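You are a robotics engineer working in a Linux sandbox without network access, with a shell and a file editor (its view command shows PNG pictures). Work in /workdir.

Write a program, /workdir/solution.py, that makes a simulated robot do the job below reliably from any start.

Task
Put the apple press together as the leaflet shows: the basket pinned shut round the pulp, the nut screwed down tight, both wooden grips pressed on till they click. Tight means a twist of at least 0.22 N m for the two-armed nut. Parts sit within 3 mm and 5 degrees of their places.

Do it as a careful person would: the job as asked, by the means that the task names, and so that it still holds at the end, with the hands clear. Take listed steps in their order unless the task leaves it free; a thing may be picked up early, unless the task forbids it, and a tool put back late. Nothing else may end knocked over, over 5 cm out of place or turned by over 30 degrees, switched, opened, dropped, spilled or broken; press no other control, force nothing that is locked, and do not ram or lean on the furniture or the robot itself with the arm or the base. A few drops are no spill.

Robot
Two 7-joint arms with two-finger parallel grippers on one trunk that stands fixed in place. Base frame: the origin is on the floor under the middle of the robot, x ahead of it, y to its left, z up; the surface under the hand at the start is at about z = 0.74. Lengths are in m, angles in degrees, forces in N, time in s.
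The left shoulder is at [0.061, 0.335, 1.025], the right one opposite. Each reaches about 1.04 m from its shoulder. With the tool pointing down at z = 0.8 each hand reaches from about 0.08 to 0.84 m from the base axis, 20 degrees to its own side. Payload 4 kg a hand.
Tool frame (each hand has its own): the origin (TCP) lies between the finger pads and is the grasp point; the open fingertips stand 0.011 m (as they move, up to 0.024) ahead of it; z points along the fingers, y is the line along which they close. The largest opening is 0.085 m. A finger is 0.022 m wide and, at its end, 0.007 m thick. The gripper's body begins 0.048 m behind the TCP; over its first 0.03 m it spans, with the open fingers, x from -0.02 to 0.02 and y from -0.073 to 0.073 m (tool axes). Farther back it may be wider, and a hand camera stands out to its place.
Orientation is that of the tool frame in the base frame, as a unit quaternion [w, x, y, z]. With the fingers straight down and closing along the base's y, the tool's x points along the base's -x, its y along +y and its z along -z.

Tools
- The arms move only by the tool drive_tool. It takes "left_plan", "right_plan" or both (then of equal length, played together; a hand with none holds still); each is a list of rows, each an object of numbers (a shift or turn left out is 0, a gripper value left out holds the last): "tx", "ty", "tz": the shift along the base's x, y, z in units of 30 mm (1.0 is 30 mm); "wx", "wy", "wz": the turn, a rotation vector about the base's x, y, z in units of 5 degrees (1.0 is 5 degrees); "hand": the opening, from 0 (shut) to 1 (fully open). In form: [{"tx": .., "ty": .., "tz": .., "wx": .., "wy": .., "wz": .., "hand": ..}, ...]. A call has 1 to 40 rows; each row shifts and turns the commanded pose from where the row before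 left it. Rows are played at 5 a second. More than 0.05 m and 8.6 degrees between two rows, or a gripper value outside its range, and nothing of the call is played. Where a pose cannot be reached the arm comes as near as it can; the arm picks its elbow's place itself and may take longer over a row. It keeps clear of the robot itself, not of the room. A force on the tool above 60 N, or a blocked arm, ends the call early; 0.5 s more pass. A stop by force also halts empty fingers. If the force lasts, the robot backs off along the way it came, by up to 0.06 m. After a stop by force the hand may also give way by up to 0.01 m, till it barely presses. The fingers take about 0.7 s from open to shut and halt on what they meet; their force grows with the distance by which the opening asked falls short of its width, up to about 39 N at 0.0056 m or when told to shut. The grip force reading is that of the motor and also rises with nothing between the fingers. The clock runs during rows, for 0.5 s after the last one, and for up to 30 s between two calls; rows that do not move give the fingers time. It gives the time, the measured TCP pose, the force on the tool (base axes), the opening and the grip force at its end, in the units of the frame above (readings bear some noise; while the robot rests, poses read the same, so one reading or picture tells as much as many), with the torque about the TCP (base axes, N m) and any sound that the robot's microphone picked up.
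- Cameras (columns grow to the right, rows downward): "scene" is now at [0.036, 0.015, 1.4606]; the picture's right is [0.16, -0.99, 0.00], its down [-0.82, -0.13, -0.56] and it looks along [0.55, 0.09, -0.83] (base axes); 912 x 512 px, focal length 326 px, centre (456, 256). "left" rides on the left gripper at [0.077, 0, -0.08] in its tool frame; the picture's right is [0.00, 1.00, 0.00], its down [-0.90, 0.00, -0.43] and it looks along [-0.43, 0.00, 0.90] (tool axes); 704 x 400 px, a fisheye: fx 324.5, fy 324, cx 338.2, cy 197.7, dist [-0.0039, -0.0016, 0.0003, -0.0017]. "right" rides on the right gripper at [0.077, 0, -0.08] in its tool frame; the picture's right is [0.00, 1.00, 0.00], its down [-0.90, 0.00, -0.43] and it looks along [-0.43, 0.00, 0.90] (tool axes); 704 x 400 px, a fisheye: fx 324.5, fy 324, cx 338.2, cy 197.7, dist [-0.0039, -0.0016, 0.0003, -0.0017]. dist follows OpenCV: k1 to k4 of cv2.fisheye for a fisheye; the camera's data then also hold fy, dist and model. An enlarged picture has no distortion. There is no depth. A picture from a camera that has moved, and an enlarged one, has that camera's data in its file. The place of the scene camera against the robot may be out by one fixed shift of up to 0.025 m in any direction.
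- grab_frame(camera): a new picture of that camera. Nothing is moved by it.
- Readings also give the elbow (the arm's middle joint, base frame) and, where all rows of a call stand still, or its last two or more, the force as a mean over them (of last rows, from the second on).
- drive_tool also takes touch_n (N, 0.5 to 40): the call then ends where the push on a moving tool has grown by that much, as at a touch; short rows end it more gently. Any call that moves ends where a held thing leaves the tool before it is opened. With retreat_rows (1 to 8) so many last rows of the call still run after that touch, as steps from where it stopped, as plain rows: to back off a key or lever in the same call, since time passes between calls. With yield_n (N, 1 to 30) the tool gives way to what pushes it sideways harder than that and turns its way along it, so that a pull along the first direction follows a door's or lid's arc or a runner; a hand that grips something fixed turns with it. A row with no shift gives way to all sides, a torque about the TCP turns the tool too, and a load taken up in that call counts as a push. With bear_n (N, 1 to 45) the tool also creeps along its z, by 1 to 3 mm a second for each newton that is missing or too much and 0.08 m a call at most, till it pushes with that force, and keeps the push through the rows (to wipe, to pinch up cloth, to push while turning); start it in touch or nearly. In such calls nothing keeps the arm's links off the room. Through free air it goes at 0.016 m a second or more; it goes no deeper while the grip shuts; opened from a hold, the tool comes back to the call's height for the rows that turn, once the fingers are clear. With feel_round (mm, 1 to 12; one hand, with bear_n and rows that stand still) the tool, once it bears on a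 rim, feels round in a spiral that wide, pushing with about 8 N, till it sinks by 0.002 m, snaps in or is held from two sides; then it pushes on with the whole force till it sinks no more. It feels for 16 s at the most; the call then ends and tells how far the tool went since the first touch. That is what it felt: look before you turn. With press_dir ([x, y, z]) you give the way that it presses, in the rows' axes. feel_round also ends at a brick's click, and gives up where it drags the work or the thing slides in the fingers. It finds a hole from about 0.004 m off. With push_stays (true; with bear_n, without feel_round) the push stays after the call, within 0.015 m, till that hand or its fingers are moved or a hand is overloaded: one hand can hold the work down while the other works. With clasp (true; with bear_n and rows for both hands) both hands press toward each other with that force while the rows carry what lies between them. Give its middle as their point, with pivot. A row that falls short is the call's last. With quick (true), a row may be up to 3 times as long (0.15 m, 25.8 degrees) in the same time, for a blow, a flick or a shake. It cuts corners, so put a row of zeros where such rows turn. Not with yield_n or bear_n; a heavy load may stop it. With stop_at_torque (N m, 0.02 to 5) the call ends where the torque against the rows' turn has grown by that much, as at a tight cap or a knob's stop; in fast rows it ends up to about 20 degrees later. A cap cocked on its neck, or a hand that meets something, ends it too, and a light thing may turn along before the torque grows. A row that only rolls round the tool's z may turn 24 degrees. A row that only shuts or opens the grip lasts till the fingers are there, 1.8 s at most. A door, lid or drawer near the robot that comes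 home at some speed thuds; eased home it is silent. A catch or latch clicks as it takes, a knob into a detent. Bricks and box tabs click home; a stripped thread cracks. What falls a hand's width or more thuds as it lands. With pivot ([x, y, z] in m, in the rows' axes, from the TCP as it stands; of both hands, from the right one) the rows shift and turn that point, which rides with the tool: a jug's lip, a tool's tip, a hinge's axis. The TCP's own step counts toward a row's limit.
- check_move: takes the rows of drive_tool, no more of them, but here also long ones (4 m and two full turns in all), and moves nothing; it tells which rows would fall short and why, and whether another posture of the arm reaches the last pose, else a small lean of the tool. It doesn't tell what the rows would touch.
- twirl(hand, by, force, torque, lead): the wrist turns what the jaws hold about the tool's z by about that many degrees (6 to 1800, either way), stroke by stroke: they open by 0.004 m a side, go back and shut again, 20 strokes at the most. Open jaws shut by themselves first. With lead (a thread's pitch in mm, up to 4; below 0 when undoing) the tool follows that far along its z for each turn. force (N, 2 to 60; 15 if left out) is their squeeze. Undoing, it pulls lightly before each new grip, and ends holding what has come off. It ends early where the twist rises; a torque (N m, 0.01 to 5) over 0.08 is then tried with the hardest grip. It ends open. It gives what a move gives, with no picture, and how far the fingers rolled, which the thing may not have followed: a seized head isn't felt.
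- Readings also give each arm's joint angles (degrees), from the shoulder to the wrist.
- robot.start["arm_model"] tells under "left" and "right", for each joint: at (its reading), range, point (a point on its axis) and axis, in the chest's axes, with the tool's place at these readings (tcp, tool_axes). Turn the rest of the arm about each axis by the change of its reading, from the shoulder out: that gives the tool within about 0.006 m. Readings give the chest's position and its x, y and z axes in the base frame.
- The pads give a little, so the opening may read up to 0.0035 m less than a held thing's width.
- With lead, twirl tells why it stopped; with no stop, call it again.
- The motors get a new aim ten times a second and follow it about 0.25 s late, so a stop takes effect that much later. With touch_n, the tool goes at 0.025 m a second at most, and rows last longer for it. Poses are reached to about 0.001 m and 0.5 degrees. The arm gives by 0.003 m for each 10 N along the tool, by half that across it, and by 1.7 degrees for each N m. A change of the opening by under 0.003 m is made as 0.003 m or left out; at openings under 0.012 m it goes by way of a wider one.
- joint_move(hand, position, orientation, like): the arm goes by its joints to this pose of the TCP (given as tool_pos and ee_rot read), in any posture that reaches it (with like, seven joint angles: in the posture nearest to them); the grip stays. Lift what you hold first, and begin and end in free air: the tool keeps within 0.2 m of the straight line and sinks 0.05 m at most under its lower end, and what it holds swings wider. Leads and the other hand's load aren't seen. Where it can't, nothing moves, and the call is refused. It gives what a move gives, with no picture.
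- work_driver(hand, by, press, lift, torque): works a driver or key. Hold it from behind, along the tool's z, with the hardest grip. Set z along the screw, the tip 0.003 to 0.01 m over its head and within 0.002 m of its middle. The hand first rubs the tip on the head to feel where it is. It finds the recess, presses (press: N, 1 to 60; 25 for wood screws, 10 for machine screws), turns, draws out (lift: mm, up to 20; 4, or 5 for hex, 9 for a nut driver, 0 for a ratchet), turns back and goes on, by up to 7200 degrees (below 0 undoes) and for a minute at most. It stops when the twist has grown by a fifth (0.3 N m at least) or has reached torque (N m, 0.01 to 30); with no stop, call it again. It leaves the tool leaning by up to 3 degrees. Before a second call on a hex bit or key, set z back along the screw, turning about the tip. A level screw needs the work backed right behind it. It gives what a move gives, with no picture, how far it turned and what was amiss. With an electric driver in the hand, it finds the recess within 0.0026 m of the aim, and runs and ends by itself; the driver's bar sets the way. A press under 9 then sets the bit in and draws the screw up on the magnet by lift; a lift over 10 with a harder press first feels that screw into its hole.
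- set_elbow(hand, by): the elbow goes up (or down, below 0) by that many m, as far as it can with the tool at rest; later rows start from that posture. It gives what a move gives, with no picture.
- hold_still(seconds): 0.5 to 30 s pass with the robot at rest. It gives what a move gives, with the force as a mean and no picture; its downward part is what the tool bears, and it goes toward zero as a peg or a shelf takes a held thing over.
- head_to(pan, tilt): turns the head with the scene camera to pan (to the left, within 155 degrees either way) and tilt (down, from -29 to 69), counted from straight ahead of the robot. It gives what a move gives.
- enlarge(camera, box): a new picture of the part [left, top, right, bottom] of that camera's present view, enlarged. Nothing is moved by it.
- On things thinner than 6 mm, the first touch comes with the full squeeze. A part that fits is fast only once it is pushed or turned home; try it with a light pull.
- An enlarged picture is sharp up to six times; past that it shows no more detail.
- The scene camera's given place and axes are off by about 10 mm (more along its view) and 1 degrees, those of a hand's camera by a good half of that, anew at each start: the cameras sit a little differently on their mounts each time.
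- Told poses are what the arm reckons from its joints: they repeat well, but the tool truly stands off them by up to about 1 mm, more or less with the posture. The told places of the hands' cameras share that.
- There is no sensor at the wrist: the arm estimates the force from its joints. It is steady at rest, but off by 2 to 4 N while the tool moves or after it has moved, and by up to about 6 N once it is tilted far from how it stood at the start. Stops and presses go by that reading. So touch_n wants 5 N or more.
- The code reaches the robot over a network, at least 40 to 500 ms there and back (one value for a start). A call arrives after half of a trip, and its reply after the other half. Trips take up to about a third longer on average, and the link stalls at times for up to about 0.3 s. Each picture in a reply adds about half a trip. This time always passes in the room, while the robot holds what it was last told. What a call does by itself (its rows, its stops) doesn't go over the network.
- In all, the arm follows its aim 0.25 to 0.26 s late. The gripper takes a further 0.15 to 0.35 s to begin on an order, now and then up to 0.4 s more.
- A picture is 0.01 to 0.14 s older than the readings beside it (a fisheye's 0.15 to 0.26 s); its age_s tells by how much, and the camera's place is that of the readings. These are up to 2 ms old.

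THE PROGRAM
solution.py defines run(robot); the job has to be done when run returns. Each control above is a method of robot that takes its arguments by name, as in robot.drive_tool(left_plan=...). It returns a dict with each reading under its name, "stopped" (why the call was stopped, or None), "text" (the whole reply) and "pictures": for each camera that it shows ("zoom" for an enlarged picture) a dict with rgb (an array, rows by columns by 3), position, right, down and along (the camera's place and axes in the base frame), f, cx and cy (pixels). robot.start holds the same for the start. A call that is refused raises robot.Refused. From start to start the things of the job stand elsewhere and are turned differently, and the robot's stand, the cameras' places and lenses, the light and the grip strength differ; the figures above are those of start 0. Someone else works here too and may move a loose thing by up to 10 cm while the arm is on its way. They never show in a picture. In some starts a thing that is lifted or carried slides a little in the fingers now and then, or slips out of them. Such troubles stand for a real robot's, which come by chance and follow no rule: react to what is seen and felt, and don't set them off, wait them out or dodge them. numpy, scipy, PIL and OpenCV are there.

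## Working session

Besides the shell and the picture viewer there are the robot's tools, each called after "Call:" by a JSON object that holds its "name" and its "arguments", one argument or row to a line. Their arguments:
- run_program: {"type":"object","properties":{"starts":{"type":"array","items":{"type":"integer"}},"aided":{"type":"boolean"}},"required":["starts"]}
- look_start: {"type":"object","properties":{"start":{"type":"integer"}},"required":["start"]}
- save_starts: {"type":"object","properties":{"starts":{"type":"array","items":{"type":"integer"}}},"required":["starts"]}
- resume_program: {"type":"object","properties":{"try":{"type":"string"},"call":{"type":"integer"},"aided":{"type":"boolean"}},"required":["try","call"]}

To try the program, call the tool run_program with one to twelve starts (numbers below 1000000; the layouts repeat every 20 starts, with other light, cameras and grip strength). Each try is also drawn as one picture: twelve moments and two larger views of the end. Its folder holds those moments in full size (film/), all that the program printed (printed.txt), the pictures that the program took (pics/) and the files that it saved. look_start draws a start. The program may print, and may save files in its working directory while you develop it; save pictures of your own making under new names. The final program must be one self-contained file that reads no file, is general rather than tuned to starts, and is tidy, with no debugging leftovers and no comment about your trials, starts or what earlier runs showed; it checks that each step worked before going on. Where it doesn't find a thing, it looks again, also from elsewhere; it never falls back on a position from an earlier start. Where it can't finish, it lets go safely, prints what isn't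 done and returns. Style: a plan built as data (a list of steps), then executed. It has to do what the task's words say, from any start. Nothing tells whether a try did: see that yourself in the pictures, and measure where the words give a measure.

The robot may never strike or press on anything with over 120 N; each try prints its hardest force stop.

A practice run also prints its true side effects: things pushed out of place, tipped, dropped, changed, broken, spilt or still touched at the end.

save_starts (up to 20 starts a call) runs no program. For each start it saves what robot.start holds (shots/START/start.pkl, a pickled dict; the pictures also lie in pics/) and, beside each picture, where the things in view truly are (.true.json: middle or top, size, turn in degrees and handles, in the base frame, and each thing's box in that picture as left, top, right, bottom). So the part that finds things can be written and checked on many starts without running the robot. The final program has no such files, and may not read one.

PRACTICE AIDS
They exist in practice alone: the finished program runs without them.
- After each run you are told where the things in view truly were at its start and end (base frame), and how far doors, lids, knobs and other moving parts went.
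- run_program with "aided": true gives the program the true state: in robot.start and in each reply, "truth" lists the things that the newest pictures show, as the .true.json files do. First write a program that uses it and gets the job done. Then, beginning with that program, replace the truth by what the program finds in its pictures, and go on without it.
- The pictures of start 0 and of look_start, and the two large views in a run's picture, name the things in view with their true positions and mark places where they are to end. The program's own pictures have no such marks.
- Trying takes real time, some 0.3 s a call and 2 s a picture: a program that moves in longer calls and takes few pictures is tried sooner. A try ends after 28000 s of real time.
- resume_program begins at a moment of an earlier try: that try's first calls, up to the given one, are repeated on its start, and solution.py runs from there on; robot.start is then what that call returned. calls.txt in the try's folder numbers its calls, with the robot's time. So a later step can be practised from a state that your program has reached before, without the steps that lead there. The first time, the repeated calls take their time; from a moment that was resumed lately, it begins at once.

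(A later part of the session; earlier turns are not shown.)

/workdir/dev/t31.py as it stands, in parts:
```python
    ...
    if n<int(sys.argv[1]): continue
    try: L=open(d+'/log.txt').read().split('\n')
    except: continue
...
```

Call:
{"name": "run_program", "arguments": {
  "starts": [112,113,114,115,116,117,118,119,120,121,122,123],
  "aided": false
}}

```text
start 112: the program ran to its end; ended at 886 s after 409 calls; force stops 0; side effects: none; picture: runs/033_start112/film.png
truly, at the start (base frame, m): iron press pan middle [0.45, 0.098, 0.83], turned -91.0 degrees; basket half with black eyes middle [0.65, 0.337, 0.783], turned -64.0 degrees; basket half with red eyes middle [0.338, 0.332, 0.783], turned 88.0 degrees; pressing disc middle [0.552, -0.118, 0.756], turned -98.0 degrees; thick steel washer middle [0.383, -0.207, 0.744], turned -56.0 degrees; brass-headed pin middle [0.532, 0.386, 0.771], turned -84.0 degrees; dark spacer block middle [0.381, -0.04, 0.747], turned -86.0 degrees; brass-headed pin middle [0.669, 0.489, 0.771], turned -83.0 degrees; dark spacer block middle [0.444, -0.127, 0.747], turned -85.0 degrees; two-armed nut middle [0.305, -0.1, 0.76], turned -76.0 degrees; wooden grip middle [0.531, -0.237, 0.761], turned -86.0 degrees; wooden grip middle [0.554, -0.33, 0.761], turned -53.0 degrees; leaflet middle [0.742, -0.013, 0.873], turned -86.0 degrees; pin holder middle [0.532, 0.386, 0.758], turned -84.0 degrees
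truly, at the end (base frame, m): iron press pan middle [0.45, 0.099, 0.83], turned -93.0 degrees; basket half with black eyes middle [0.491, 0.096, 0.813], turned -93.0 degrees; basket half with red eyes middle [0.435, 0.099, 0.813], turned 87.0 degrees; pressing disc middle [0.464, 0.098, 0.846], turned -94.0 degrees; thick steel washer middle [0.464, 0.098, 0.896], turned -42.0 degrees; brass-headed pin middle [0.457, 0.017, 0.838], turned 172.0 degrees; dark spacer block middle [0.464, 0.098, 0.884], turned -168.0 degrees; brass-headed pin middle [0.467, 0.177, 0.838], turned 168.0 degrees; dark spacer block middle [0.463, 0.098, 0.869], turned -73.0 degrees; two-armed nut middle [0.463, 0.098, 0.92], turned -169.0 degrees; wooden grip middle [0.514, 0.108, 0.941], turned -124.0 degrees; wooden grip middle [0.412, 0.088, 0.941], turned -9.0 degrees; pin holder middle [0.532, 0.386, 0.758], turned -84.0 degrees
Setback: the second spacer isn't where it was.
The press is put together.

start 113: the program ran to its end; ended at 869 s after 391 calls; force stops 0; side effects: none; picture: runs/033_start113/film.png
truly, at the start (base frame, m): iron press pan middle [0.53, 0.089, 0.83], turned -93.0 degrees; basket half with black eyes middle [0.538, 0.343, 0.783], turned -113.0 degrees; basket half with red eyes middle [0.379, 0.351, 0.783], turned 86.0 degrees; pressing disc middle [0.562, -0.104, 0.756], turned -84.0 degrees; thick steel washer middle [0.4, -0.211, 0.744], turned -88.0 degrees; brass-headed pin middle [0.469, 0.515, 0.771], turned -118.0 degrees; dark spacer block middle [0.362, -0.021, 0.747], turned -100.0 degrees; brass-headed pin middle [0.656, 0.501, 0.771], turned -84.0 degrees; dark spacer block middle [0.399, -0.124, 0.747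], turned -95.0 degrees; two-armed nut middle [0.325, -0.137, 0.76], turned -92.0 degrees; wooden grip middle [0.606, -0.235, 0.761], turned -76.0 degrees; wooden grip middle [0.654, -0.237, 0.761], turned -101.0 degrees; leaflet middle [0.787, 0.089, 0.873], turned -98.0 degrees; pin holder middle [0.469, 0.515, 0.758], turned -118.0 degrees; pin holder middle [0.656, 0.501, 0.758], turned -84.0 degrees
truly, at the end (base frame, m): iron press pan middle [0.53, 0.089, 0.83], turned -95.0 degrees; basket half with black eyes middle [0.571, 0.085, 0.813], turned -95.0 degrees; basket half with red eyes middle [0.516, 0.089, 0.813], turned 86.0 degrees; pressing disc middle [0.543, 0.088, 0.846], turned -39.0 degrees; thick steel washer middle [0.544, 0.089, 0.896], turned -62.0 degrees; brass-headed pin middle [0.537, 0.008, 0.838], turned 115.0 degrees; dark spacer block middle [0.543, 0.088, 0.884], turned -83.0 degrees; brass-headed pin middle [0.549, 0.167, 0.838], turned 167.0 degrees; dark spacer block middle [0.544, 0.088, 0.869], turned -82.0 degrees; two-armed nut middle [0.543, 0.088, 0.92], turned -64.0 degrees; wooden grip middle [0.566, 0.041, 0.941], turned 7.0 degrees; wooden grip middle [0.521, 0.135, 0.941], turned -9.0 degrees; pin holder middle [0.469, 0.515, 0.758], turned -118.0 degrees; pin holder middle [0.656, 0.501, 0.758], turned -84.0 degrees
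The press is put together.

start 114: the program ran to its end; ended at 997 s after 417 calls; force stops 0; side effects: none; picture: runs/033_start114/film.png
truly, at the start (base frame, m): iron press pan middle [0.491, 0.072, 0.83], turned -95.0 degrees; basket half with black eyes middle [0.606, 0.346, 0.783], turned -72.0 degrees; basket half with red eyes middle [0.365, 0.347, 0.783], turned 90.0 degrees; pressing disc middle [0.57, -0.136, 0.756], turned -82.0 degrees; thick steel washer middle [0.464, -0.28, 0.744], turned -53.0 degrees; brass-headed pin middle [0.458, 0.375, 0.771], turned -71.0 degrees; dark spacer block middle [0.437, -0.077, 0.747], turned -98.0 degrees; brass-headed pin middle [0.475, 0.515, 0.771], turned -76.0 degrees; dark spacer block middle [0.447, -0.175, 0.747], turned -88.0 degrees; two-armed nut middle [0.333, -0.114, 0.76], turned -99.0 degrees; wooden grip middle [0.53, -0.228, 0.761], turned -110.0 degrees; wooden grip middle [0.636, -0.31, 0.761], turned -112.0 degrees; pin holder middle [0.458, 0.375, 0.758], turned -71.0 degrees
truly, at the end (base frame, m): iron press pan middle [0.491, 0.073, 0.83], turned -95.0 degrees; basket half with black eyes middle [0.532, 0.069, 0.813], turned -95.0 degrees; basket half with red eyes middle [0.476, 0.074, 0.813], turned 85.0 degrees; pressing disc middle [0.505, 0.072, 0.846], turned -146.0 degrees; thick steel washer middle [0.505, 0.072, 0.896], turned -29.0 degrees; brass-headed pin middle [0.512, 0.151, 0.838], turned -167.0 degrees; dark spacer block middle [0.505, 0.073, 0.884], turned -72.0 degrees; brass-headed pin middle [0.496, -0.008, 0.838], turned 161.0 degrees; dark spacer block middle [0.504, 0.072, 0.869], turned -75.0 degrees; two-armed nut middle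 [0.505, 0.072, 0.92], turned -155.0 degrees; wooden grip middle [0.552, 0.093, 0.941], turned -80.0 degrees; wooden grip middle [0.457, 0.05, 0.941], turned -50.0 degrees; pin holder middle [0.475, 0.515, 0.758], turned -76.0 degrees; pin holder middle [0.458, 0.376, 0.758], turned -71.0 degrees
Setback: the fingers missed the red-eyed half.
Setback: the first grip slipped out of the fingers.
The press is put together.

start 115: the program ran to its end; ended at 930 s after 390 calls; force stops 0; side effects: none; picture: runs/033_start115/film.png
truly, at the start (base frame, m): iron press pan middle [0.476, 0.099, 0.83], turned -117.0 degrees; basket half with black eyes middle [0.547, 0.337, 0.783], turned -81.0 degrees; basket half with red eyes middle [0.345, 0.354, 0.783], turned 89.0 degrees; pressing disc middle [0.604, -0.111, 0.756], turned -98.0 degrees; thick steel washer middle [0.371, -0.138, 0.744], turned -90.0 degrees; brass-headed pin middle [0.357, 0.516, 0.771], turned -73.0 degrees; dark spacer block middle [0.451, -0.081, 0.747], turned -83.0 degrees; brass-headed pin middle [0.448, 0.446, 0.771], turned -104.0 degrees; dark spacer block middle [0.476, -0.191, 0.747], turned -71.0 degrees; two-armed nut middle [0.294, -0.027, 0.76], turned -86.0 degrees; wooden grip middle [0.48, -0.269, 0.761], turned -121.0 degrees; wooden grip middle [0.632, -0.267, 0.761], turned -99.0 degrees; pin holder middle [0.448, 0.446, 0.758], turned -104.0 degrees
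truly, at the end (base frame, m): iron press pan middle [0.476, 0.101, 0.83], turned -122.0 degrees; basket half with black eyes middle [0.511, 0.079, 0.813], turned -122.0 degrees; basket half with red eyes middle [0.463, 0.109, 0.813], turned 58.0 degrees; pressing disc middle [0.487, 0.094, 0.846], turned -92.0 degrees; thick steel washer middle [0.488, 0.094, 0.896], turned -79.0 degrees; brass-headed pin middle [0.529, 0.162, 0.838], turned -54.0 degrees; dark spacer block middle [0.487, 0.094, 0.884], turned -66.0 degrees; brass-headed pin middle [0.445, 0.026, 0.838], turned 117.0 degrees; dark spacer block middle [0.487, 0.094, 0.869], turned -72.0 degrees; two-armed nut middle [0.487, 0.094, 0.92], turned -168.0 degrees; wooden grip middle [0.436, 0.084, 0.941], turned -81.0 degrees; wooden grip middle [0.538, 0.104, 0.941], turned -12.0 degrees; pin holder middle [0.357, 0.517, 0.758], turned -73.0 degrees; pin holder middle [0.448, 0.446, 0.758], turned -104.0 degrees
The press is put together.

start 116: the program ran to its end; ended at 950 s after 398 calls; force stops 0; side effects: none; picture: runs/033_start116/film.png
truly, at the start (base frame, m): iron press pan middle [0.507, 0.12, 0.83], turned -92.0 degrees; basket half with black eyes middle [0.538, 0.331, 0.783], turned -96.0 degrees; basket half with red eyes middle [0.395, 0.342, 0.783], turned 76.0 degrees; pressing disc middle [0.567, -0.126, 0.756], turned -88.0 degrees; thick steel washer middle [0.374, -0.199, 0.744], turned -98.0 degrees; brass-headed pin middle [0.459, 0.506, 0.771], turned -101.0 degrees; dark spacer block middle [0.415, -0.023, 0.747], turned -119.0 degrees; brass-headed pin middle [0.592, 0.52, 0.771], turned -128.0 degrees; dark spacer block middle [0.45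, -0.196, 0.747], turned -117.0 degrees; two-armed nut middle [0.302, -0.022, 0.76], turned -96.0 degrees; wooden grip middle [0.595, -0.23, 0.761], turned -114.0 degrees; wooden grip middle [0.584, -0.292, 0.761], turned -107.0 degrees; pin holder middle [0.459, 0.506, 0.758], turned -101.0 degrees; pin holder middle [0.592, 0.52, 0.758], turned -128.0 degrees; leaflet middle [0.768, 0.004, 0.873], turned -89.0 degrees
truly, at the end (base frame, m): iron press pan middle [0.507, 0.121, 0.83], turned -93.0 degrees; basket half with black eyes middle [0.548, 0.119, 0.813], turned -93.0 degrees; basket half with red eyes middle [0.493, 0.121, 0.813], turned 87.0 degrees; pressing disc middle [0.52, 0.12, 0.846], turned -27.0 degrees; thick steel washer middle [0.521, 0.12, 0.896], turned -56.0 degrees; brass-headed pin middle [0.525, 0.2, 0.838], turned 135.0 degrees; dark spacer block middle [0.52, 0.12, 0.884], turned -102.0 degrees; brass-headed pin middle [0.516, 0.04, 0.838], turned 113.0 degrees; dark spacer block middle [0.52, 0.12, 0.869], turned -89.0 degrees; two-armed nut middle [0.52, 0.12, 0.92], turned -62.0 degrees; wooden grip middle [0.496, 0.166, 0.941], turned -108.0 degrees; wooden grip middle [0.545, 0.074, 0.941], turned -10.0 degrees; pin holder middle [0.459, 0.506, 0.758], turned -101.0 degrees; pin holder middle [0.592, 0.52, 0.758], turned -128.0 degrees
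The press is put together.

start 117: the program ran to its end; ended at 939 s after 413 calls; force stops 0; side effects: none; picture: runs/033_start117/film.png
truly, at the start (base frame, m): iron press pan middle [0.499, 0.123, 0.83], turned -93.0 degrees; basket half with black eyes middle [0.513, 0.347, 0.783], turned -83.0 degrees; basket half with red eyes middle [0.397, 0.347, 0.783], turned 91.0 degrees; pressing disc middle [0.555, -0.107, 0.756], turned -94.0 degrees; thick steel washer middle [0.337, -0.234, 0.744], turned -107.0 degrees; brass-headed pin middle [0.42, 0.515, 0.771], turned -98.0 degrees; dark spacer block middle [0.421, -0.047, 0.747], turned -89.0 degrees; brass-headed pin middle [0.545, 0.513, 0.771], turned -67.0 degrees; dark spacer block middle [0.405, -0.176, 0.747], turned -93.0 degrees; two-armed nut middle [0.289, -0.016, 0.76], turned -88.0 degrees; wooden grip middle [0.526, -0.204, 0.761], turned -90.0 degrees; wooden grip middle [0.499, -0.279, 0.761], turned -124.0 degrees
truly, at the end (base frame, m): iron press pan middle [0.499, 0.125, 0.83], turned -96.0 degrees; basket half with black eyes middle [0.54, 0.12, 0.813], turned -96.0 degrees; basket half with red eyes middle [0.484, 0.126, 0.813], turned 84.0 degrees; pressing disc middle [0.513, 0.123, 0.846], turned -111.0 degrees; thick steel washer middle [0.512, 0.124, 0.896], turned -66.0 degrees; brass-headed pin middle [0.503, 0.044, 0.838], turned 135.0 degrees; dark spacer block middle [0.512, 0.123, 0.869], turned -59.0 degrees; brass-headed pin middle [0.52, 0.202, 0.838], turned -170.0 degrees; dark spacer block middle [0.513, 0.123, 0.884], turned -67.0 degrees; two-armed nut middle [0.512, 0.123, 0.92], turned -68.0 degrees; wooden grip middle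 [0.532, 0.075, 0.941], turned -131.0 degrees; wooden grip middle [0.493, 0.171, 0.941], turned -14.0 degrees; pin holder middle [0.42, 0.516, 0.758], turned -98.0 degrees; pin holder middle [0.545, 0.513, 0.758], turned -67.0 degrees
Setback: the fingers missed the black-eyed half.
The press is put together.

start 118: the program ran to its end; ended at 1036 s after 423 calls; force stops 0; side effects: none; picture: runs/033_start118/film.png
truly, at the start (base frame, m): iron press pan middle [0.486, 0.102, 0.83], turned -69.0 degrees; basket half with black eyes middle [0.531, 0.351, 0.783], turned -91.0 degrees; basket half with red eyes middle [0.412, 0.336, 0.783], turned 90.0 degrees; pressing disc middle [0.573, -0.121, 0.756], turned -92.0 degrees; thick steel washer middle [0.503, -0.227, 0.744], turned -98.0 degrees; brass-headed pin middle [0.351, 0.511, 0.771], turned -93.0 degrees; dark spacer block middle [0.451, -0.066, 0.747], turned -83.0 degrees; brass-headed pin middle [0.671, 0.398, 0.771], turned -74.0 degrees; dark spacer block middle [0.402, -0.169, 0.747], turned -99.0 degrees; two-armed nut middle [0.318, -0.115, 0.76], turned -95.0 degrees; wooden grip middle [0.647, -0.242, 0.761], turned -64.0 degrees; wooden grip middle [0.42, -0.247, 0.761], turned -78.0 degrees
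truly, at the end (base frame, m): iron press pan middle [0.486, 0.102, 0.83], turned -70.0 degrees; basket half with black eyes middle [0.525, 0.116, 0.813], turned -69.0 degrees; basket half with red eyes middle [0.472, 0.096, 0.813], turned 110.0 degrees; pressing disc middle [0.5, 0.108, 0.846], turned -87.0 degrees; thick steel washer middle [0.499, 0.107, 0.896], turned -59.0 degrees; brass-headed pin middle [0.472, 0.181, 0.838], turned 154.0 degrees; dark spacer block middle [0.499, 0.107, 0.884], turned -91.0 degrees; brass-headed pin middle [0.527, 0.031, 0.838], turned -152.0 degrees; dark spacer block middle [0.498, 0.108, 0.869], turned -109.0 degrees; two-armed nut middle [0.499, 0.107, 0.92], turned -158.0 degrees; wooden grip middle [0.45, 0.088, 0.941], turned -23.0 degrees; wooden grip middle [0.547, 0.126, 0.941], turned -130.0 degrees; pin holder middle [0.35, 0.511, 0.758], turned -93.0 degrees
Setback: the fingers missed the black-eyed half.
The press is put together.

start 119: the program ran to its end; ended at 993 s after 413 calls; force stops 0; side effects: none; picture: runs/033_start119/film.png
truly, at the start (base frame, m): iron press pan middle [0.475, 0.084, 0.83], turned -85.0 degrees; basket half with black eyes middle [0.518, 0.328, 0.783], turned -101.0 degrees; basket half with red eyes middle [0.393, 0.345, 0.783], turned 83.0 degrees; pressing disc middle [0.555, -0.097, 0.756], turned -96.0 degrees; thick steel washer middle [0.414, -0.27, 0.744], turned -105.0 degrees; brass-headed pin middle [0.448, 0.492, 0.771], turned -95.0 degrees; dark spacer block middle [0.375, -0.095, 0.747], turned -105.0 degrees; brass-headed pin middle [0.646, 0.476, 0.771], turned -106.0 degrees; dark spacer block middle [0.41, -0.175, 0.747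], turned -69.0 degrees; two-armed nut middle [0.304, -0.116, 0.76], turned -87.0 degrees; wooden grip middle [0.655, -0.217, 0.761], turned -62.0 degrees; wooden grip middle [0.543, -0.207, 0.761], turned -64.0 degrees; leaflet middle [0.764, 0.217, 0.873], turned -91.0 degrees
truly, at the end (base frame, m): iron press pan middle [0.475, 0.084, 0.83], turned -90.0 degrees; basket half with black eyes middle [0.517, 0.084, 0.813], turned -90.0 degrees; basket half with red eyes middle [0.461, 0.084, 0.813], turned 90.0 degrees; pressing disc middle [0.489, 0.084, 0.846], turned 180.0 degrees; thick steel washer middle [0.489, 0.085, 0.896], turned -74.0 degrees; brass-headed pin middle [0.489, 0.004, 0.838], turned 147.0 degrees; dark spacer block middle [0.489, 0.084, 0.884], turned -100.0 degrees; brass-headed pin middle [0.489, 0.164, 0.838], turned 154.0 degrees; dark spacer block middle [0.489, 0.084, 0.869], turned -52.0 degrees; two-armed nut middle [0.489, 0.084, 0.92], turned -168.0 degrees; wooden grip middle [0.438, 0.074, 0.941], turned -22.0 degrees; wooden grip middle [0.54, 0.095, 0.941], turned 21.0 degrees; pin holder middle [0.448, 0.492, 0.758], turned -95.0 degrees; pin holder middle [0.646, 0.476, 0.758], turned -106.0 degrees
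Setback: the fingers missed the black-eyed half.
The press is put together.

start 120: the program ran to its end; ended at 1028 s after 408 calls; force stops 0; side effects: none; picture: runs/033_start120/film.png
truly, at the start (base frame, m): iron press pan middle [0.515, 0.115, 0.83], turned -103.0 degrees; basket half with black eyes middle [0.586, 0.346, 0.783], turned -56.0 degrees; basket half with red eyes middle [0.391, 0.338, 0.783], turned 71.0 degrees; pressing disc middle [0.608, -0.074, 0.756], turned -81.0 degrees; thick steel washer middle [0.383, -0.198, 0.744], turned -112.0 degrees; brass-headed pin middle [0.452, 0.5, 0.771], turned -84.0 degrees; dark spacer block middle [0.406, -0.069, 0.747], turned -63.0 degrees; brass-headed pin middle [0.598, 0.518, 0.771], turned -84.0 degrees; dark spacer block middle [0.491, -0.094, 0.747], turned -72.0 degrees; two-armed nut middle [0.326, -0.141, 0.76], turned -93.0 degrees; wooden grip middle [0.477, -0.251, 0.761], turned -78.0 degrees; wooden grip middle [0.674, -0.283, 0.761], turned -125.0 degrees; pin holder middle [0.452, 0.5, 0.758], turned -84.0 degrees; leaflet middle [0.798, 0.113, 0.873], turned -95.0 degrees; pin holder middle [0.598, 0.518, 0.758], turned -84.0 degrees
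truly, at the end (base frame, m): iron press pan middle [0.516, 0.116, 0.83], turned -105.0 degrees; basket half with black eyes middle [0.556, 0.105, 0.813], turned -105.0 degrees; basket half with red eyes middle [0.501, 0.12, 0.813], turned 75.0 degrees; pressing disc middle [0.529, 0.113, 0.846], turned -166.0 degrees; thick steel washer middle [0.529, 0.114, 0.896], turned -115.0 degrees; brass-headed pin middle [0.508, 0.035, 0.838], turned 152.0 degrees; dark spacer block middle [0.529, 0.113, 0.884], turned -43.0 degrees; brass-headed pin middle [0.549, 0.19, 0.838], turned -39.0 degrees; dark spacer block middle [0.529, 0.113, 0.869], turned -83.0 degrees; two-armed nut middle [0.529, 0.113, 0.92], turned -63.0 degrees; wooden grip middle [0.505, 0.159, 0.941], turned -96.0 degrees; wooden grip middle [0.553, 0.067, 0.941], turned -139.0 degrees; pin holder middle [0.452, 0.501, 0.758], turned -84.0 degrees; pin holder middle [0.598, 0.518, 0.758], turned -84.0 degrees
Setback: the fingers missed the disc.
The press is put together.

start 121: the program ran to its end; ended at 1041 s after 419 calls; force stops 0; side effects: none; picture: runs/033_start121/film.png
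truly, at the start (base frame, m): iron press pan middle [0.433, 0.087, 0.83], turned -92.0 degrees; basket half with black eyes middle [0.586, 0.322, 0.783], turned -106.0 degrees; basket half with red eyes middle [0.359, 0.367, 0.783], turned 106.0 degrees; pressing disc middle [0.591, -0.087, 0.756], turned -90.0 degrees; thick steel washer middle [0.411, -0.263, 0.744], turned -121.0 degrees; brass-headed pin middle [0.47, 0.403, 0.771], turned -105.0 degrees; dark spacer block middle [0.454, -0.056, 0.747], turned -81.0 degrees; brass-headed pin middle [0.445, 0.514, 0.771], turned -105.0 degrees; dark spacer block middle [0.396, -0.136, 0.747], turned -78.0 degrees; two-armed nut middle [0.314, -0.128, 0.76], turned -82.0 degrees; wooden grip middle [0.649, -0.19, 0.761], turned -107.0 degrees; wooden grip middle [0.476, -0.255, 0.761], turned -65.0 degrees; pin holder middle [0.47, 0.403, 0.758], turned -105.0 degrees
truly, at the end (base frame, m): iron press pan middle [0.38, 0.17, 0.83], turned -98.0 degrees; basket half with black eyes middle [0.421, 0.164, 0.813], turned -98.0 degrees; basket half with red eyes middle [0.365, 0.172, 0.813], turned 82.0 degrees; pressing disc middle [0.394, 0.168, 0.846], turned -63.0 degrees; thick steel washer middle [0.394, 0.169, 0.896], turned -85.0 degrees; brass-headed pin middle [0.382, 0.089, 0.838], turned 145.0 degrees; dark spacer block middle [0.393, 0.168, 0.869], turned -66.0 degrees; brass-headed pin middle [0.404, 0.247, 0.838], turned 132.0 degrees; dark spacer block middle [0.394, 0.168, 0.884], turned -54.0 degrees; two-armed nut middle [0.393, 0.168, 0.92], turned -130.0 degrees; wooden grip middle [0.36, 0.128, 0.941], turned -57.0 degrees; wooden grip middle [0.427, 0.208, 0.941], turned -74.0 degrees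; pin holder middle [0.445, 0.514, 0.758], turned -105.0 degrees; pin holder middle [0.47, 0.403, 0.758], turned -105.0 degrees
Setback: the pictures of the right camera don't agree on the pan.
The press is put together.

start 122: the program ran to its end; ended at 882 s after 406 calls; force stops 0; side effects: none; picture: runs/033_start122/film.png
truly, at the start (base frame, m): iron press pan middle [0.419, 0.096, 0.83], turned -65.0 degrees; basket half with black eyes middle [0.553, 0.342, 0.783], turned -84.0 degrees; basket half with red eyes middle [0.44, 0.334, 0.783], turned 87.0 degrees; pressing disc middle [0.547, -0.102, 0.756], turned -87.0 degrees; thick steel washer middle [0.396, -0.259, 0.744], turned -102.0 degrees; brass-headed pin middle [0.455, 0.513, 0.771], turned -96.0 degrees; dark spacer block middle [0.45, -0.07, 0.747], turned -90.0 degrees; brass-headed pin middle [0.676, 0.402, 0.771], turned -99.0 degrees; dark spacer block middle [0.449, -0.168, 0.747], turned -97.0 degrees; two-armed nut middle [0.369, -0.123, 0.76], turned -110.0 degrees; wooden grip middle [0.622, -0.225, 0.761], turned -78.0 degrees; wooden grip middle [0.667, -0.278, 0.761], turned -53.0 degrees; leaflet middle [0.739, 0.125, 0.873], turned -91.0 degrees
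truly, at the end (base frame, m): iron press pan middle [0.419, 0.097, 0.83], turned -66.0 degrees; basket half with black eyes middle [0.457, 0.113, 0.813], turned -66.0 degrees; basket half with red eyes middle [0.406, 0.09, 0.813], turned 114.0 degrees; pressing disc middle [0.432, 0.103, 0.846], turned -75.0 degrees; thick steel washer middle [0.432, 0.102, 0.896], turned -61.0 degrees; brass-headed pin middle [0.399, 0.174, 0.838], turned 175.0 degrees; dark spacer block middle [0.432, 0.102, 0.884], turned -79.0 degrees; brass-headed pin middle [0.464, 0.029, 0.838], turned -173.0 degrees; dark spacer block middle [0.431, 0.102, 0.869], turned -72.0 degrees; two-armed nut middle [0.431, 0.102, 0.92], turned -158.0 degrees; wooden grip middle [0.48, 0.122, 0.941], turned 11.0 degrees; wooden grip middle [0.383, 0.083, 0.941], turned -8.0 degrees; pin holder middle [0.455, 0.513, 0.758], turned -96.0 degrees
Setback: the disc isn't where it was.
The press is put together.

start 123: the program ran to its end; ended at 932 s after 414 calls; force stops 0; side effects: none; picture: runs/033_start123/film.png
truly, at the start (base frame, m): iron press pan middle [0.537, 0.101, 0.83], turned -106.0 degrees; basket half with black eyes middle [0.517, 0.34, 0.783], turned -91.0 degrees; basket half with red eyes middle [0.352, 0.274, 0.783], turned 87.0 degrees; pressing disc middle [0.62, -0.103, 0.756], turned -109.0 degrees; thick steel washer middle [0.47, -0.239, 0.744], turned -57.0 degrees; brass-headed pin middle [0.412, 0.478, 0.771], turned -53.0 degrees; dark spacer block middle [0.489, -0.062, 0.747], turned -72.0 degrees; brass-headed pin middle [0.627, 0.366, 0.771], turned -85.0 degrees; dark spacer block middle [0.405, -0.107, 0.747], turned -68.0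 degrees; two-armed nut middle [0.329, -0.134, 0.76], turned -93.0 degrees; wooden grip middle [0.54, -0.207, 0.761], turned -107.0 degrees; wooden grip middle [0.492, -0.167, 0.761], turned -54.0 degrees; pin holder middle [0.627, 0.366, 0.758], turned -85.0 degrees; pin holder middle [0.412, 0.478, 0.758], turned -53.0 degrees
truly, at the end (base frame, m): iron press pan middle [0.538, 0.104, 0.83], turned -111.0 degrees; basket half with black eyes middle [0.577, 0.09, 0.813], turned -111.0 degrees; basket half with red eyes middle [0.525, 0.11, 0.813], turned 69.0 degrees; pressing disc middle [0.551, 0.1, 0.846], turned -172.0 degrees; thick steel washer middle [0.551, 0.099, 0.896], turned -62.0 degrees; brass-headed pin middle [0.522, 0.026, 0.838], turned 179.0 degrees; dark spacer block middle [0.551, 0.099, 0.884], turned -58.0 degrees; brass-headed pin middle [0.58, 0.175, 0.838], turned 170.0 degrees; dark spacer block middle [0.551, 0.1, 0.869], turned -44.0 degrees; two-armed nut middle [0.551, 0.099, 0.92], turned -69.0 degrees; wooden grip middle [0.57, 0.051, 0.941], turned -151.0 degrees; wooden grip middle [0.532, 0.148, 0.941], turned -91.0 degrees; pin holder middle [0.412, 0.478, 0.758], turned -53.0 degrees
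Setback: the fingers missed the black-eyed half.
The press is put together.
```

View /workdir/runs/033_start121/film.png

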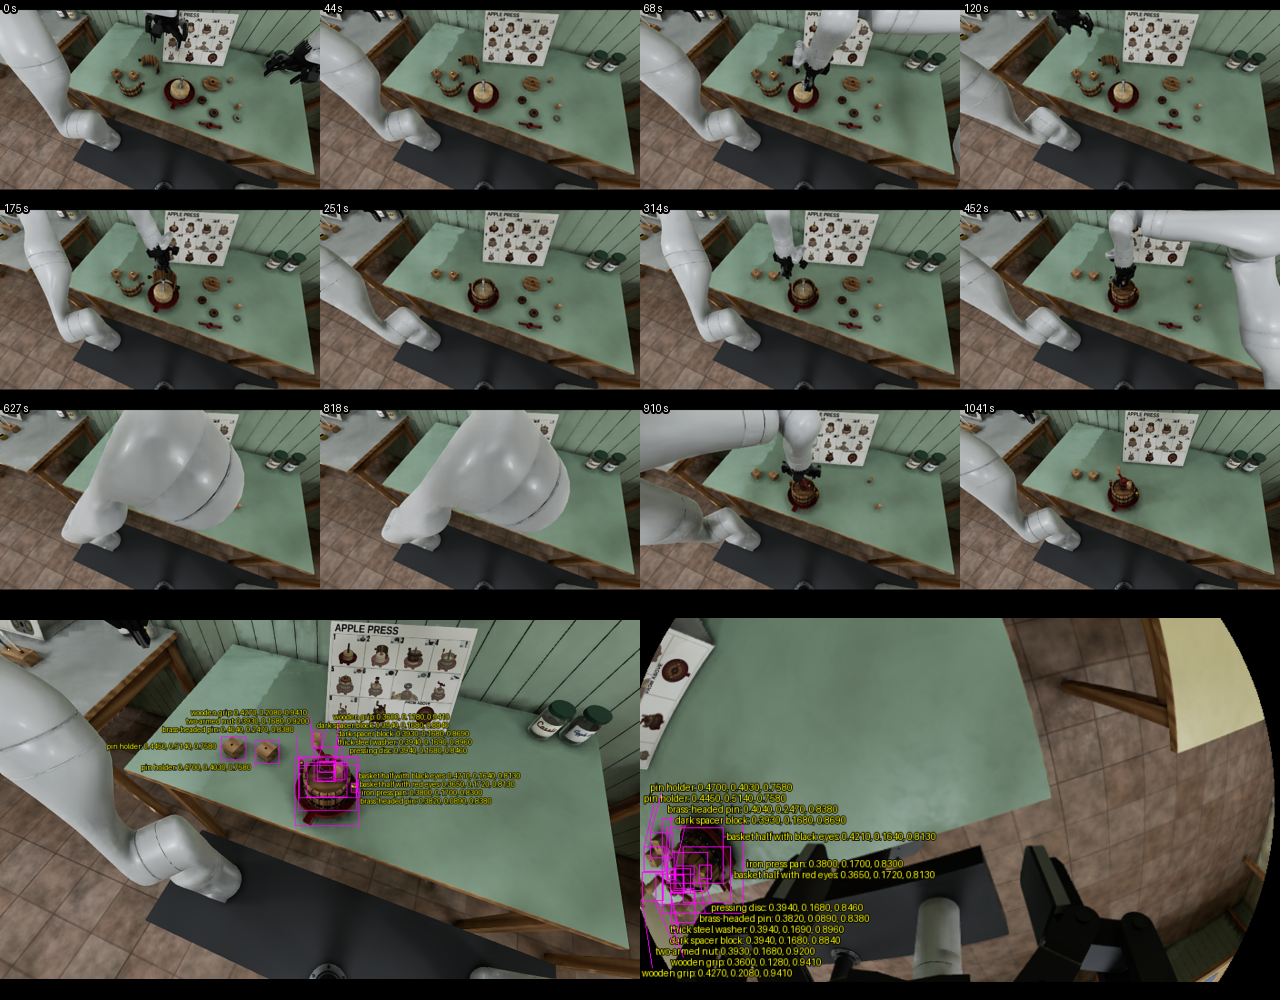

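```bash
cd /workdir; ls runs/033_start121 runs/033_start121/film; head -30 runs/033_start121/calls.txt | cut -c1-200; cat dev/ends.py
```

```text
runs/033_start121:
calls.txt
film
film.png
pics
printed.txt
solution.py

runs/033_start121/film:
00_0s.png
01_44s.png
02_68s.png
03_120s.png
04_175s.png
05_251s.png
06_314s.png
07_452s.png
08_627s.png
09_818s.png
10_910s.png
11_1041s.png
1 6.6 s drive_tool
2 12.4 s drive_tool
3 13.4 s drive_tool
4 13.7 s enlarge
5 18.6 s drive_tool
6 23.5 s drive_tool
7 23.8 s enlarge
8 27.2 s drive_tool
9 27.5 s enlarge
10 31.5 s drive_tool
11 31.8 s enlarge
12 35.2 s drive_tool
13 35.6 s enlarge
14 44.0 s drive_tool
15 48.5 s drive_tool
16 49.5 s drive_tool
17 49.8 s enlarge
18 54.6 s drive_tool
19 60.0 s drive_tool
20 60.3 s enlarge
21 63.7 s drive_tool
22 64.1 s enlarge
23 67.8 s drive_tool
24 68.1 s enlarge
25 71.5 s drive_tool
26 71.8 s enlarge
27 80.6 s drive_tool
28 86.6 s drive_tool
29 86.9 s enlarge
30 90.3 s drive_tool
from rp import *
# ends.py RUN.START:call ...  -> the pictures taken at (or last before) those calls
ims=[]
for a in sys.argv[1:]:
    run,n=a.split(':'); st,R=rec(run); n=min(int(n),len(R))
    while R[n-1][0]!='enlarge': n-=1
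    im=dec(R[n-1][2])['pictures']['zoom']['rgb']; im=(255*(im/255.)**.75).astype(np.uint8).copy()
    cv2.putText(im,f'{run}:{n}',(10,40),0,1.2,(255,255,255),2); ims.append(im)
if os.path.exists('/tmp/a.png'): os.remove('/tmp/a.png')
sheet(ims,4,w=400,h=400)
```

```bash
cd /workdir; grep -l CHAOS runs/*/log.txt | sed 's/_start.*//' | sort | uniq -c; echo; grep -H CHAOS runs/*/log.txt | awk '{ if ($NF+0 < 110) print }' | sed 's/runs\///; s/\/log.txt//' | cut -c1-140 | head -70
```

```text
     12 runs/018
     11 runs/020
     12 runs/024

020_start1: 217.4 CHAOS first pin row 20 [450. 122. 964.] r 35
020_start1: 259.7 CHAOS second pin row 20 [447. 188. 894.] r 100
020_start1: 308.6 CHAOS disc row 18 [476.  50. 958.] r 48
020_start11: 516.8 CHAOS first grip row 26 [523.  89. 992.] r 79
020_start11: 575.7 CHAOS second grip row 30 [421.  75. 994.] r 52
020_start12: 169.9 CHAOS black-eyed half row 13 [536. 149. 897.] r 88
020_start12: 226.0 CHAOS red-eyed half row 15 [406. 167. 974.] r 88
020_start2: 275.3 CHAOS first pin row 22 [502.  93. 901.] r 71
020_start2: 325.9 CHAOS second pin row 21 [398. 173. 894.] r 79
020_start2: 382.1 CHAOS disc row 16 [471.  28. 958.] r 83
020_start3: 255.1 CHAOS first pin row 19 [485. 176. 898.] r 101
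020_start3: 302.4 CHAOS second pin row 14 [571. 174. 894.] r 80
020_start3: 356.8 CHAOS disc row 15 [573.  20. 958.] r 80
020_start4: 190.0 CHAOS first pin row 21 [466. 121. 901.] r 70
020_start4: 233.4 CHAOS second pin row 22 [555. 167. 894.] r 79
020_start4: 292.8 CHAOS disc row 20 [543.  33. 958.] r 60
020_start5: 335.9 CHAOS first spacer row 14 [484.  18. 946.] r 77
020_start5: 390.4 CHAOS second spacer row 20 [491.  31. 947.] r 62
020_start5: 446.2 CHAOS washer row 21 [493. -14. 945.] r 104
020_start5: 500.0 CHAOS nut row 21 [495.  70. 960.] r 30
020_start6: 329.3 CHAOS first spacer row 20 [454.  35. 953.] r 29
020_start6: 464.9 CHAOS second spacer row 10 [445. -41. 947.] r 105
020_start6: 513.4 CHAOS washer row 20 [453.  13. 945.] r 50
020_start6: 554.8 CHAOS nut row 20 [446.  34. 960.] r 32
020_start7: 344.9 CHAOS first spacer row 18 [525.  56. 953.] r 45
020_start7: 396.1 CHAOS second spacer row 13 [496.  29. 948.] r 75
020_start7: 441.3 CHAOS washer row 21 [492.  17. 945.] r 88
020_start7: 497.6 CHAOS nut row 18 [467.  42. 960.] r 78
020_start8: 317.6 CHAOS first spacer row 22 [478.  88. 953.] r 33
020_start8: 372.2 CHAOS second spacer row 16 [464.  68. 947.] r 56
020_start8: 424.9 CHAOS washer row 21 [464.  21. 945.] r 101
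020_start8: 479.5 CHAOS nut row 21 [444.  68. 960.] r 66
020_start9: 495.1 CHAOS first grip row 25 [465.  50. 993.] r 54
020_start9: 550.6 CHAOS second grip row 27 [543.  31. 995.] r 80
```

```bash
cd /workdir; cat dev/t31.py; echo ------; cat dev/t32.py; echo -----; cat dev/rp.py; echo -----; cat dev/mkres.py; echo ----; cat dev/res.py; echo ----; cat dev/off.py; cat dev/lg.sh; cat dev/build.sh
```

```text
import glob,re,pickle,numpy as np,sys
for d in sorted(glob.glob('/workdir/runs/0*_start*')):
    n=int(d.split('/')[-1][:3])
    if n<int(sys.argv[1]): continue
    try: L=open(d+'/log.txt').read().split('\n')
    except: continue
    pan=None
    for i,l in enumerate(L):
        m=re.search(r'PAN q [0-9.]+ \[ *([-0-9.]+) +([-0-9.]+)',l)
        if m: pan=np.array([float(m[1]),float(m[2])])
        if 'SAY Setback' in l and 'slipped' in l:
            mv=[x for x in L[max(i-8,0):i] if ' drive ' in x][-1]; p=np.array(re.search(r'\[([^\]]*)\]',mv)[1].split(),float)
            key=l.split('the ')[1].split(' slipped')[0]; k={'pin':'brass','half':'half'}.get(key.split()[-1],key.split()[-1])
            t=[x for x in L[i-3:i+60] if 'TRUTH' in x and k in x]
            q=np.array(re.search(r'\[([^\]]*)\]',t[0])[1].split(),float) if t else None
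            print(d.split('/')[-1],key,'tool r %.0f z %.0f'%(np.linalg.norm(p[:2]-pan),p[2]),'' if q is None else 'landed r %.0f z %.0f %s'%(np.linalg.norm(q[:2]-pan),q[2],t[0].split(']')[1][:10]))
------
import glob,re,sys
for d in sorted(glob.glob('/workdir/runs/0*_start*')):
    n=int(d.split('/')[-1][:3])
    if n<int(sys.argv[1]): continue
    try: L=open(d+'/log.txt').read().split('\n')
    except: continue
    for i,l in enumerate(L):
        if 'SAY Setback' in l and 'slipped' not in l:
            j=max(k for k in range(i) if 'STEP' in L[k])
            moved=[x.split('TRUTH')[1][:50] for x in L[j:i] if 'TRUTH' in x and 'jar' not in x and 'leaflet' not in x]
            print(d.split('/')[-1],l.split('Setback:')[1],'|',moved[-1:] )
-----
# offline helpers on a recorded run
import glob,pickle,sys,os,time
src=''.join(open('/workdir/dev/'+f).read() for f in ('p1_shapes.py','p2_vision.py','p3_motion.py','p4_job.py','dbg.py'))
exec(src)
from sheet import sheet
_ST['log']='/tmp/replay.txt'
def rec(run):
    a,*b=str(run).split('.'); d=glob.glob(f'/workdir/runs/{int(a):03d}_start'+(b[0] if b else '*'))[0]; return pickle.load(open(d+'/rec.pkl','rb'))
def dec(r):
    r=dict(r); r['pictures']={c:{**p,'rgb':cv2.imdecode(p['rgb'],1)} for c,p in r['pictures'].items()}; return r
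def overlay(v,items,up=1,blockers=()):
    im=cv2.resize(v.lens['rgb'],None,fx=up,fy=up,interpolation=cv2.INTER_CUBIC)
    im=(255*(im/255.)**.75).astype(np.uint8)
    for s,T,*col in items:
        e=visible_edges(v,s,T,3000,[v.fingers,*blockers] if v.fingers else [])
        for (x,y),r in zip(v.project(carry(T,e.points)),e.rim): cv2.circle(im,(int((x+.5)*up),int((y+.5)*up)),1,col[0] if col else (0,255,255) if r else (255,255,0),-1)
    return im
class Stop(BaseException): pass
class Fake:
    Refused=RuntimeError
    def __init__(s,run,until=10**9): s.start,s.rec=rec(run); s.i=0; s.until=until
    def __getattr__(s,name):
        def f(**k):
            if s.i>=min(len(s.rec),s.until): raise Stop('end')
            n,kk,r=s.rec[s.i]; s.i+=1
            if n!=name: raise Stop(f'diverged at {s.i}: {n} vs {name}')
            return dec(r)
        return f
def replay(run_no,until=10**9):
    F=[]; open(_ST['log'],'w'); _ST.update(n=0,rec=[],hook=lambda views,shape,start,fit,a,k:F.append(dict(n=_ST['n'],views=views,shape=shape,start=start,fit=fit,a=a,k=k,truth=_ST['truth'])))
    try: run(Fake(run_no,until))
    except Stop as e: print(e)
    return F
def show(F,ns,cols=3,w=640):
    ims=[]
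    for n in ns:
        L=[f for f in F if f['n']==n]; by={}
        for f in L:
            if id(f['shape']) not in by or f['fit'].quality>by[id(f['shape'])]['fit'].quality: by[id(f['shape'])]=f
        v=L[0]['views'][-1]; im=overlay(v,[])
        for f in by.values():
            e=visible_edges(v,f['shape'],f['fit'].frame,3000,[v.fingers,*f['k'].get('blockers',())])
            for (x,y),r in zip(v.project(carry(f['fit'].frame,e.points)),e.rim): cv2.circle(im,(int(x+.5),int(y+.5)),1,(0,255,255) if r else (255,255,0),-1)
        cv2.putText(im,str(n),(10,30),0,1,(255,255,255),2); ims.append(im)
    if os.path.exists('/tmp/a.png'): os.remove('/tmp/a.png')
    sheet(ims,cols,w=w,h=w)
-----
# mkres.py RUN.START:call ... registers resume points (the first attempt that begins at or after that call)
import sys,pickle,re,os
L=pickle.load(open('/workdir/dev/resume.pkl','rb')) if os.path.exists('/workdir/dev/resume.pkl') else []
for a in sys.argv[1:]:
    r,s,n=map(int,re.split('[.:]',a)); d=f'/workdir/runs/{r:03d}_start{s}'
    S=pickle.load(open(d+'/states.pkl','rb')); i=next(i for i,x in enumerate(S) if x['n']>=n)
    R=pickle.load(open(d+'/rec.pkl','rb'))[1]; t=[x[2]['time_s'] for x in R[:S[i]['n']] if 'time_s' in x[2]][-1]; L.append((d,i,t)); print(os.path.basename(d),'call',S[i]['n'],t)
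pickle.dump(L,open('/workdir/dev/resume.pkl','wb'))
----

# ===== dev: resume from a saved bench state =====
def run(robot):
    import glob
    now = robot.start["time_s"]; hit = None
    for d, i, t in _pk.load(open("/workdir/dev/resume.pkl", "rb")):
        if abs(t - now) < 0.9: hit = d, i
    S = _pk.load(open(hit[0] + "/states.pkl", "rb"))[hit[1]]
    r = dict(robot.start); r["pictures"] = {s: {"rgb": np.full((8, 8, 3), (100, 150, 100), np.uint8)} for s in SHOULDERS}
    if "left_tool_pos" not in r: r.update({k: v for k, v in robot.hold_still(seconds=0.5).items() if k != "pictures"})
    robot.start = r; bench = Bench(robot)
    for k, (f, kn, fi) in S["parts"].items(): p = bench.parts[k]; p.frame, p.known, p.fitted = f, kn, fi
    for k, h in bench.hands.items(): h.mount, h.table = S["mounts"][k], S["tables"][k]
    bench.hand = bench.hands[S["hand"]]; _ST["n"] = S["n"]; _ST["n0"] = S["n"]
    for title, f, a in PLAN[S["step"][0]:S["step"][0] + _STEPS]:
        if not attempt(bench, f, *a): print("FAILED", title); break
    else: print("DONE", title)
_STEPS = 1
----
from rp import *
from rp import _truth_frame,_ST
import json,types
def bench_at(s):
    st=pickle.load(open(f'/workdir/shots/{s}/start.pkl','rb'))
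    b=Bench(types.SimpleNamespace(start=st))
    T={}
    for f in glob.glob(f'/workdir/shots/{s}/**/*.true.json',recursive=True):
        j=json.load(open(f)); j=j if isinstance(j,list) else j.get('things',j)
        for t in j: T[(t['name'],tuple(t['centre']))]=t
    for t in T.values():
        n,F=_truth_frame(t)
        if n:
            p=next((p for p in b.parts.values() if p.shape is globals()[n] and not p.known),None)
            if p: p.frame,p.known=F,True
    return b
SETS=[(a[0],a[1]) for t,f,a in PLAN if f is set_on]
def seat_it(b,name,seat,yaw=0):
    p=b.parts[name]; p.frame=b.seat_pose(seat); p.known=p.fitted=True
    if name=='nut': p.frame=b.pan.frame@at(0,0,160,yaw)
# lg.sh RUN START [width]: log without plain moves
grep -v "^ *[0-9.]*     #[0-9]* drive.*j7 [-0-9.]*  *$" /workdir/runs/$(printf %03d $1)_start$2/log.txt | sed 's/np.float32//g; s/the force on the tool changed by as much as was asked.*/TOUCH/; s/stopped in row//; s/true-err/E/; s/truetilt/tt/' | cut -c1-${3:-200}
cd /workdir/dev; cat p1_shapes.py p2_vision.py p3_motion.py p4_job.py "$@" dbg.py > ../solution.py; python -c "exec(open('../solution.py').read()); print('ok', CAMERA)"
```

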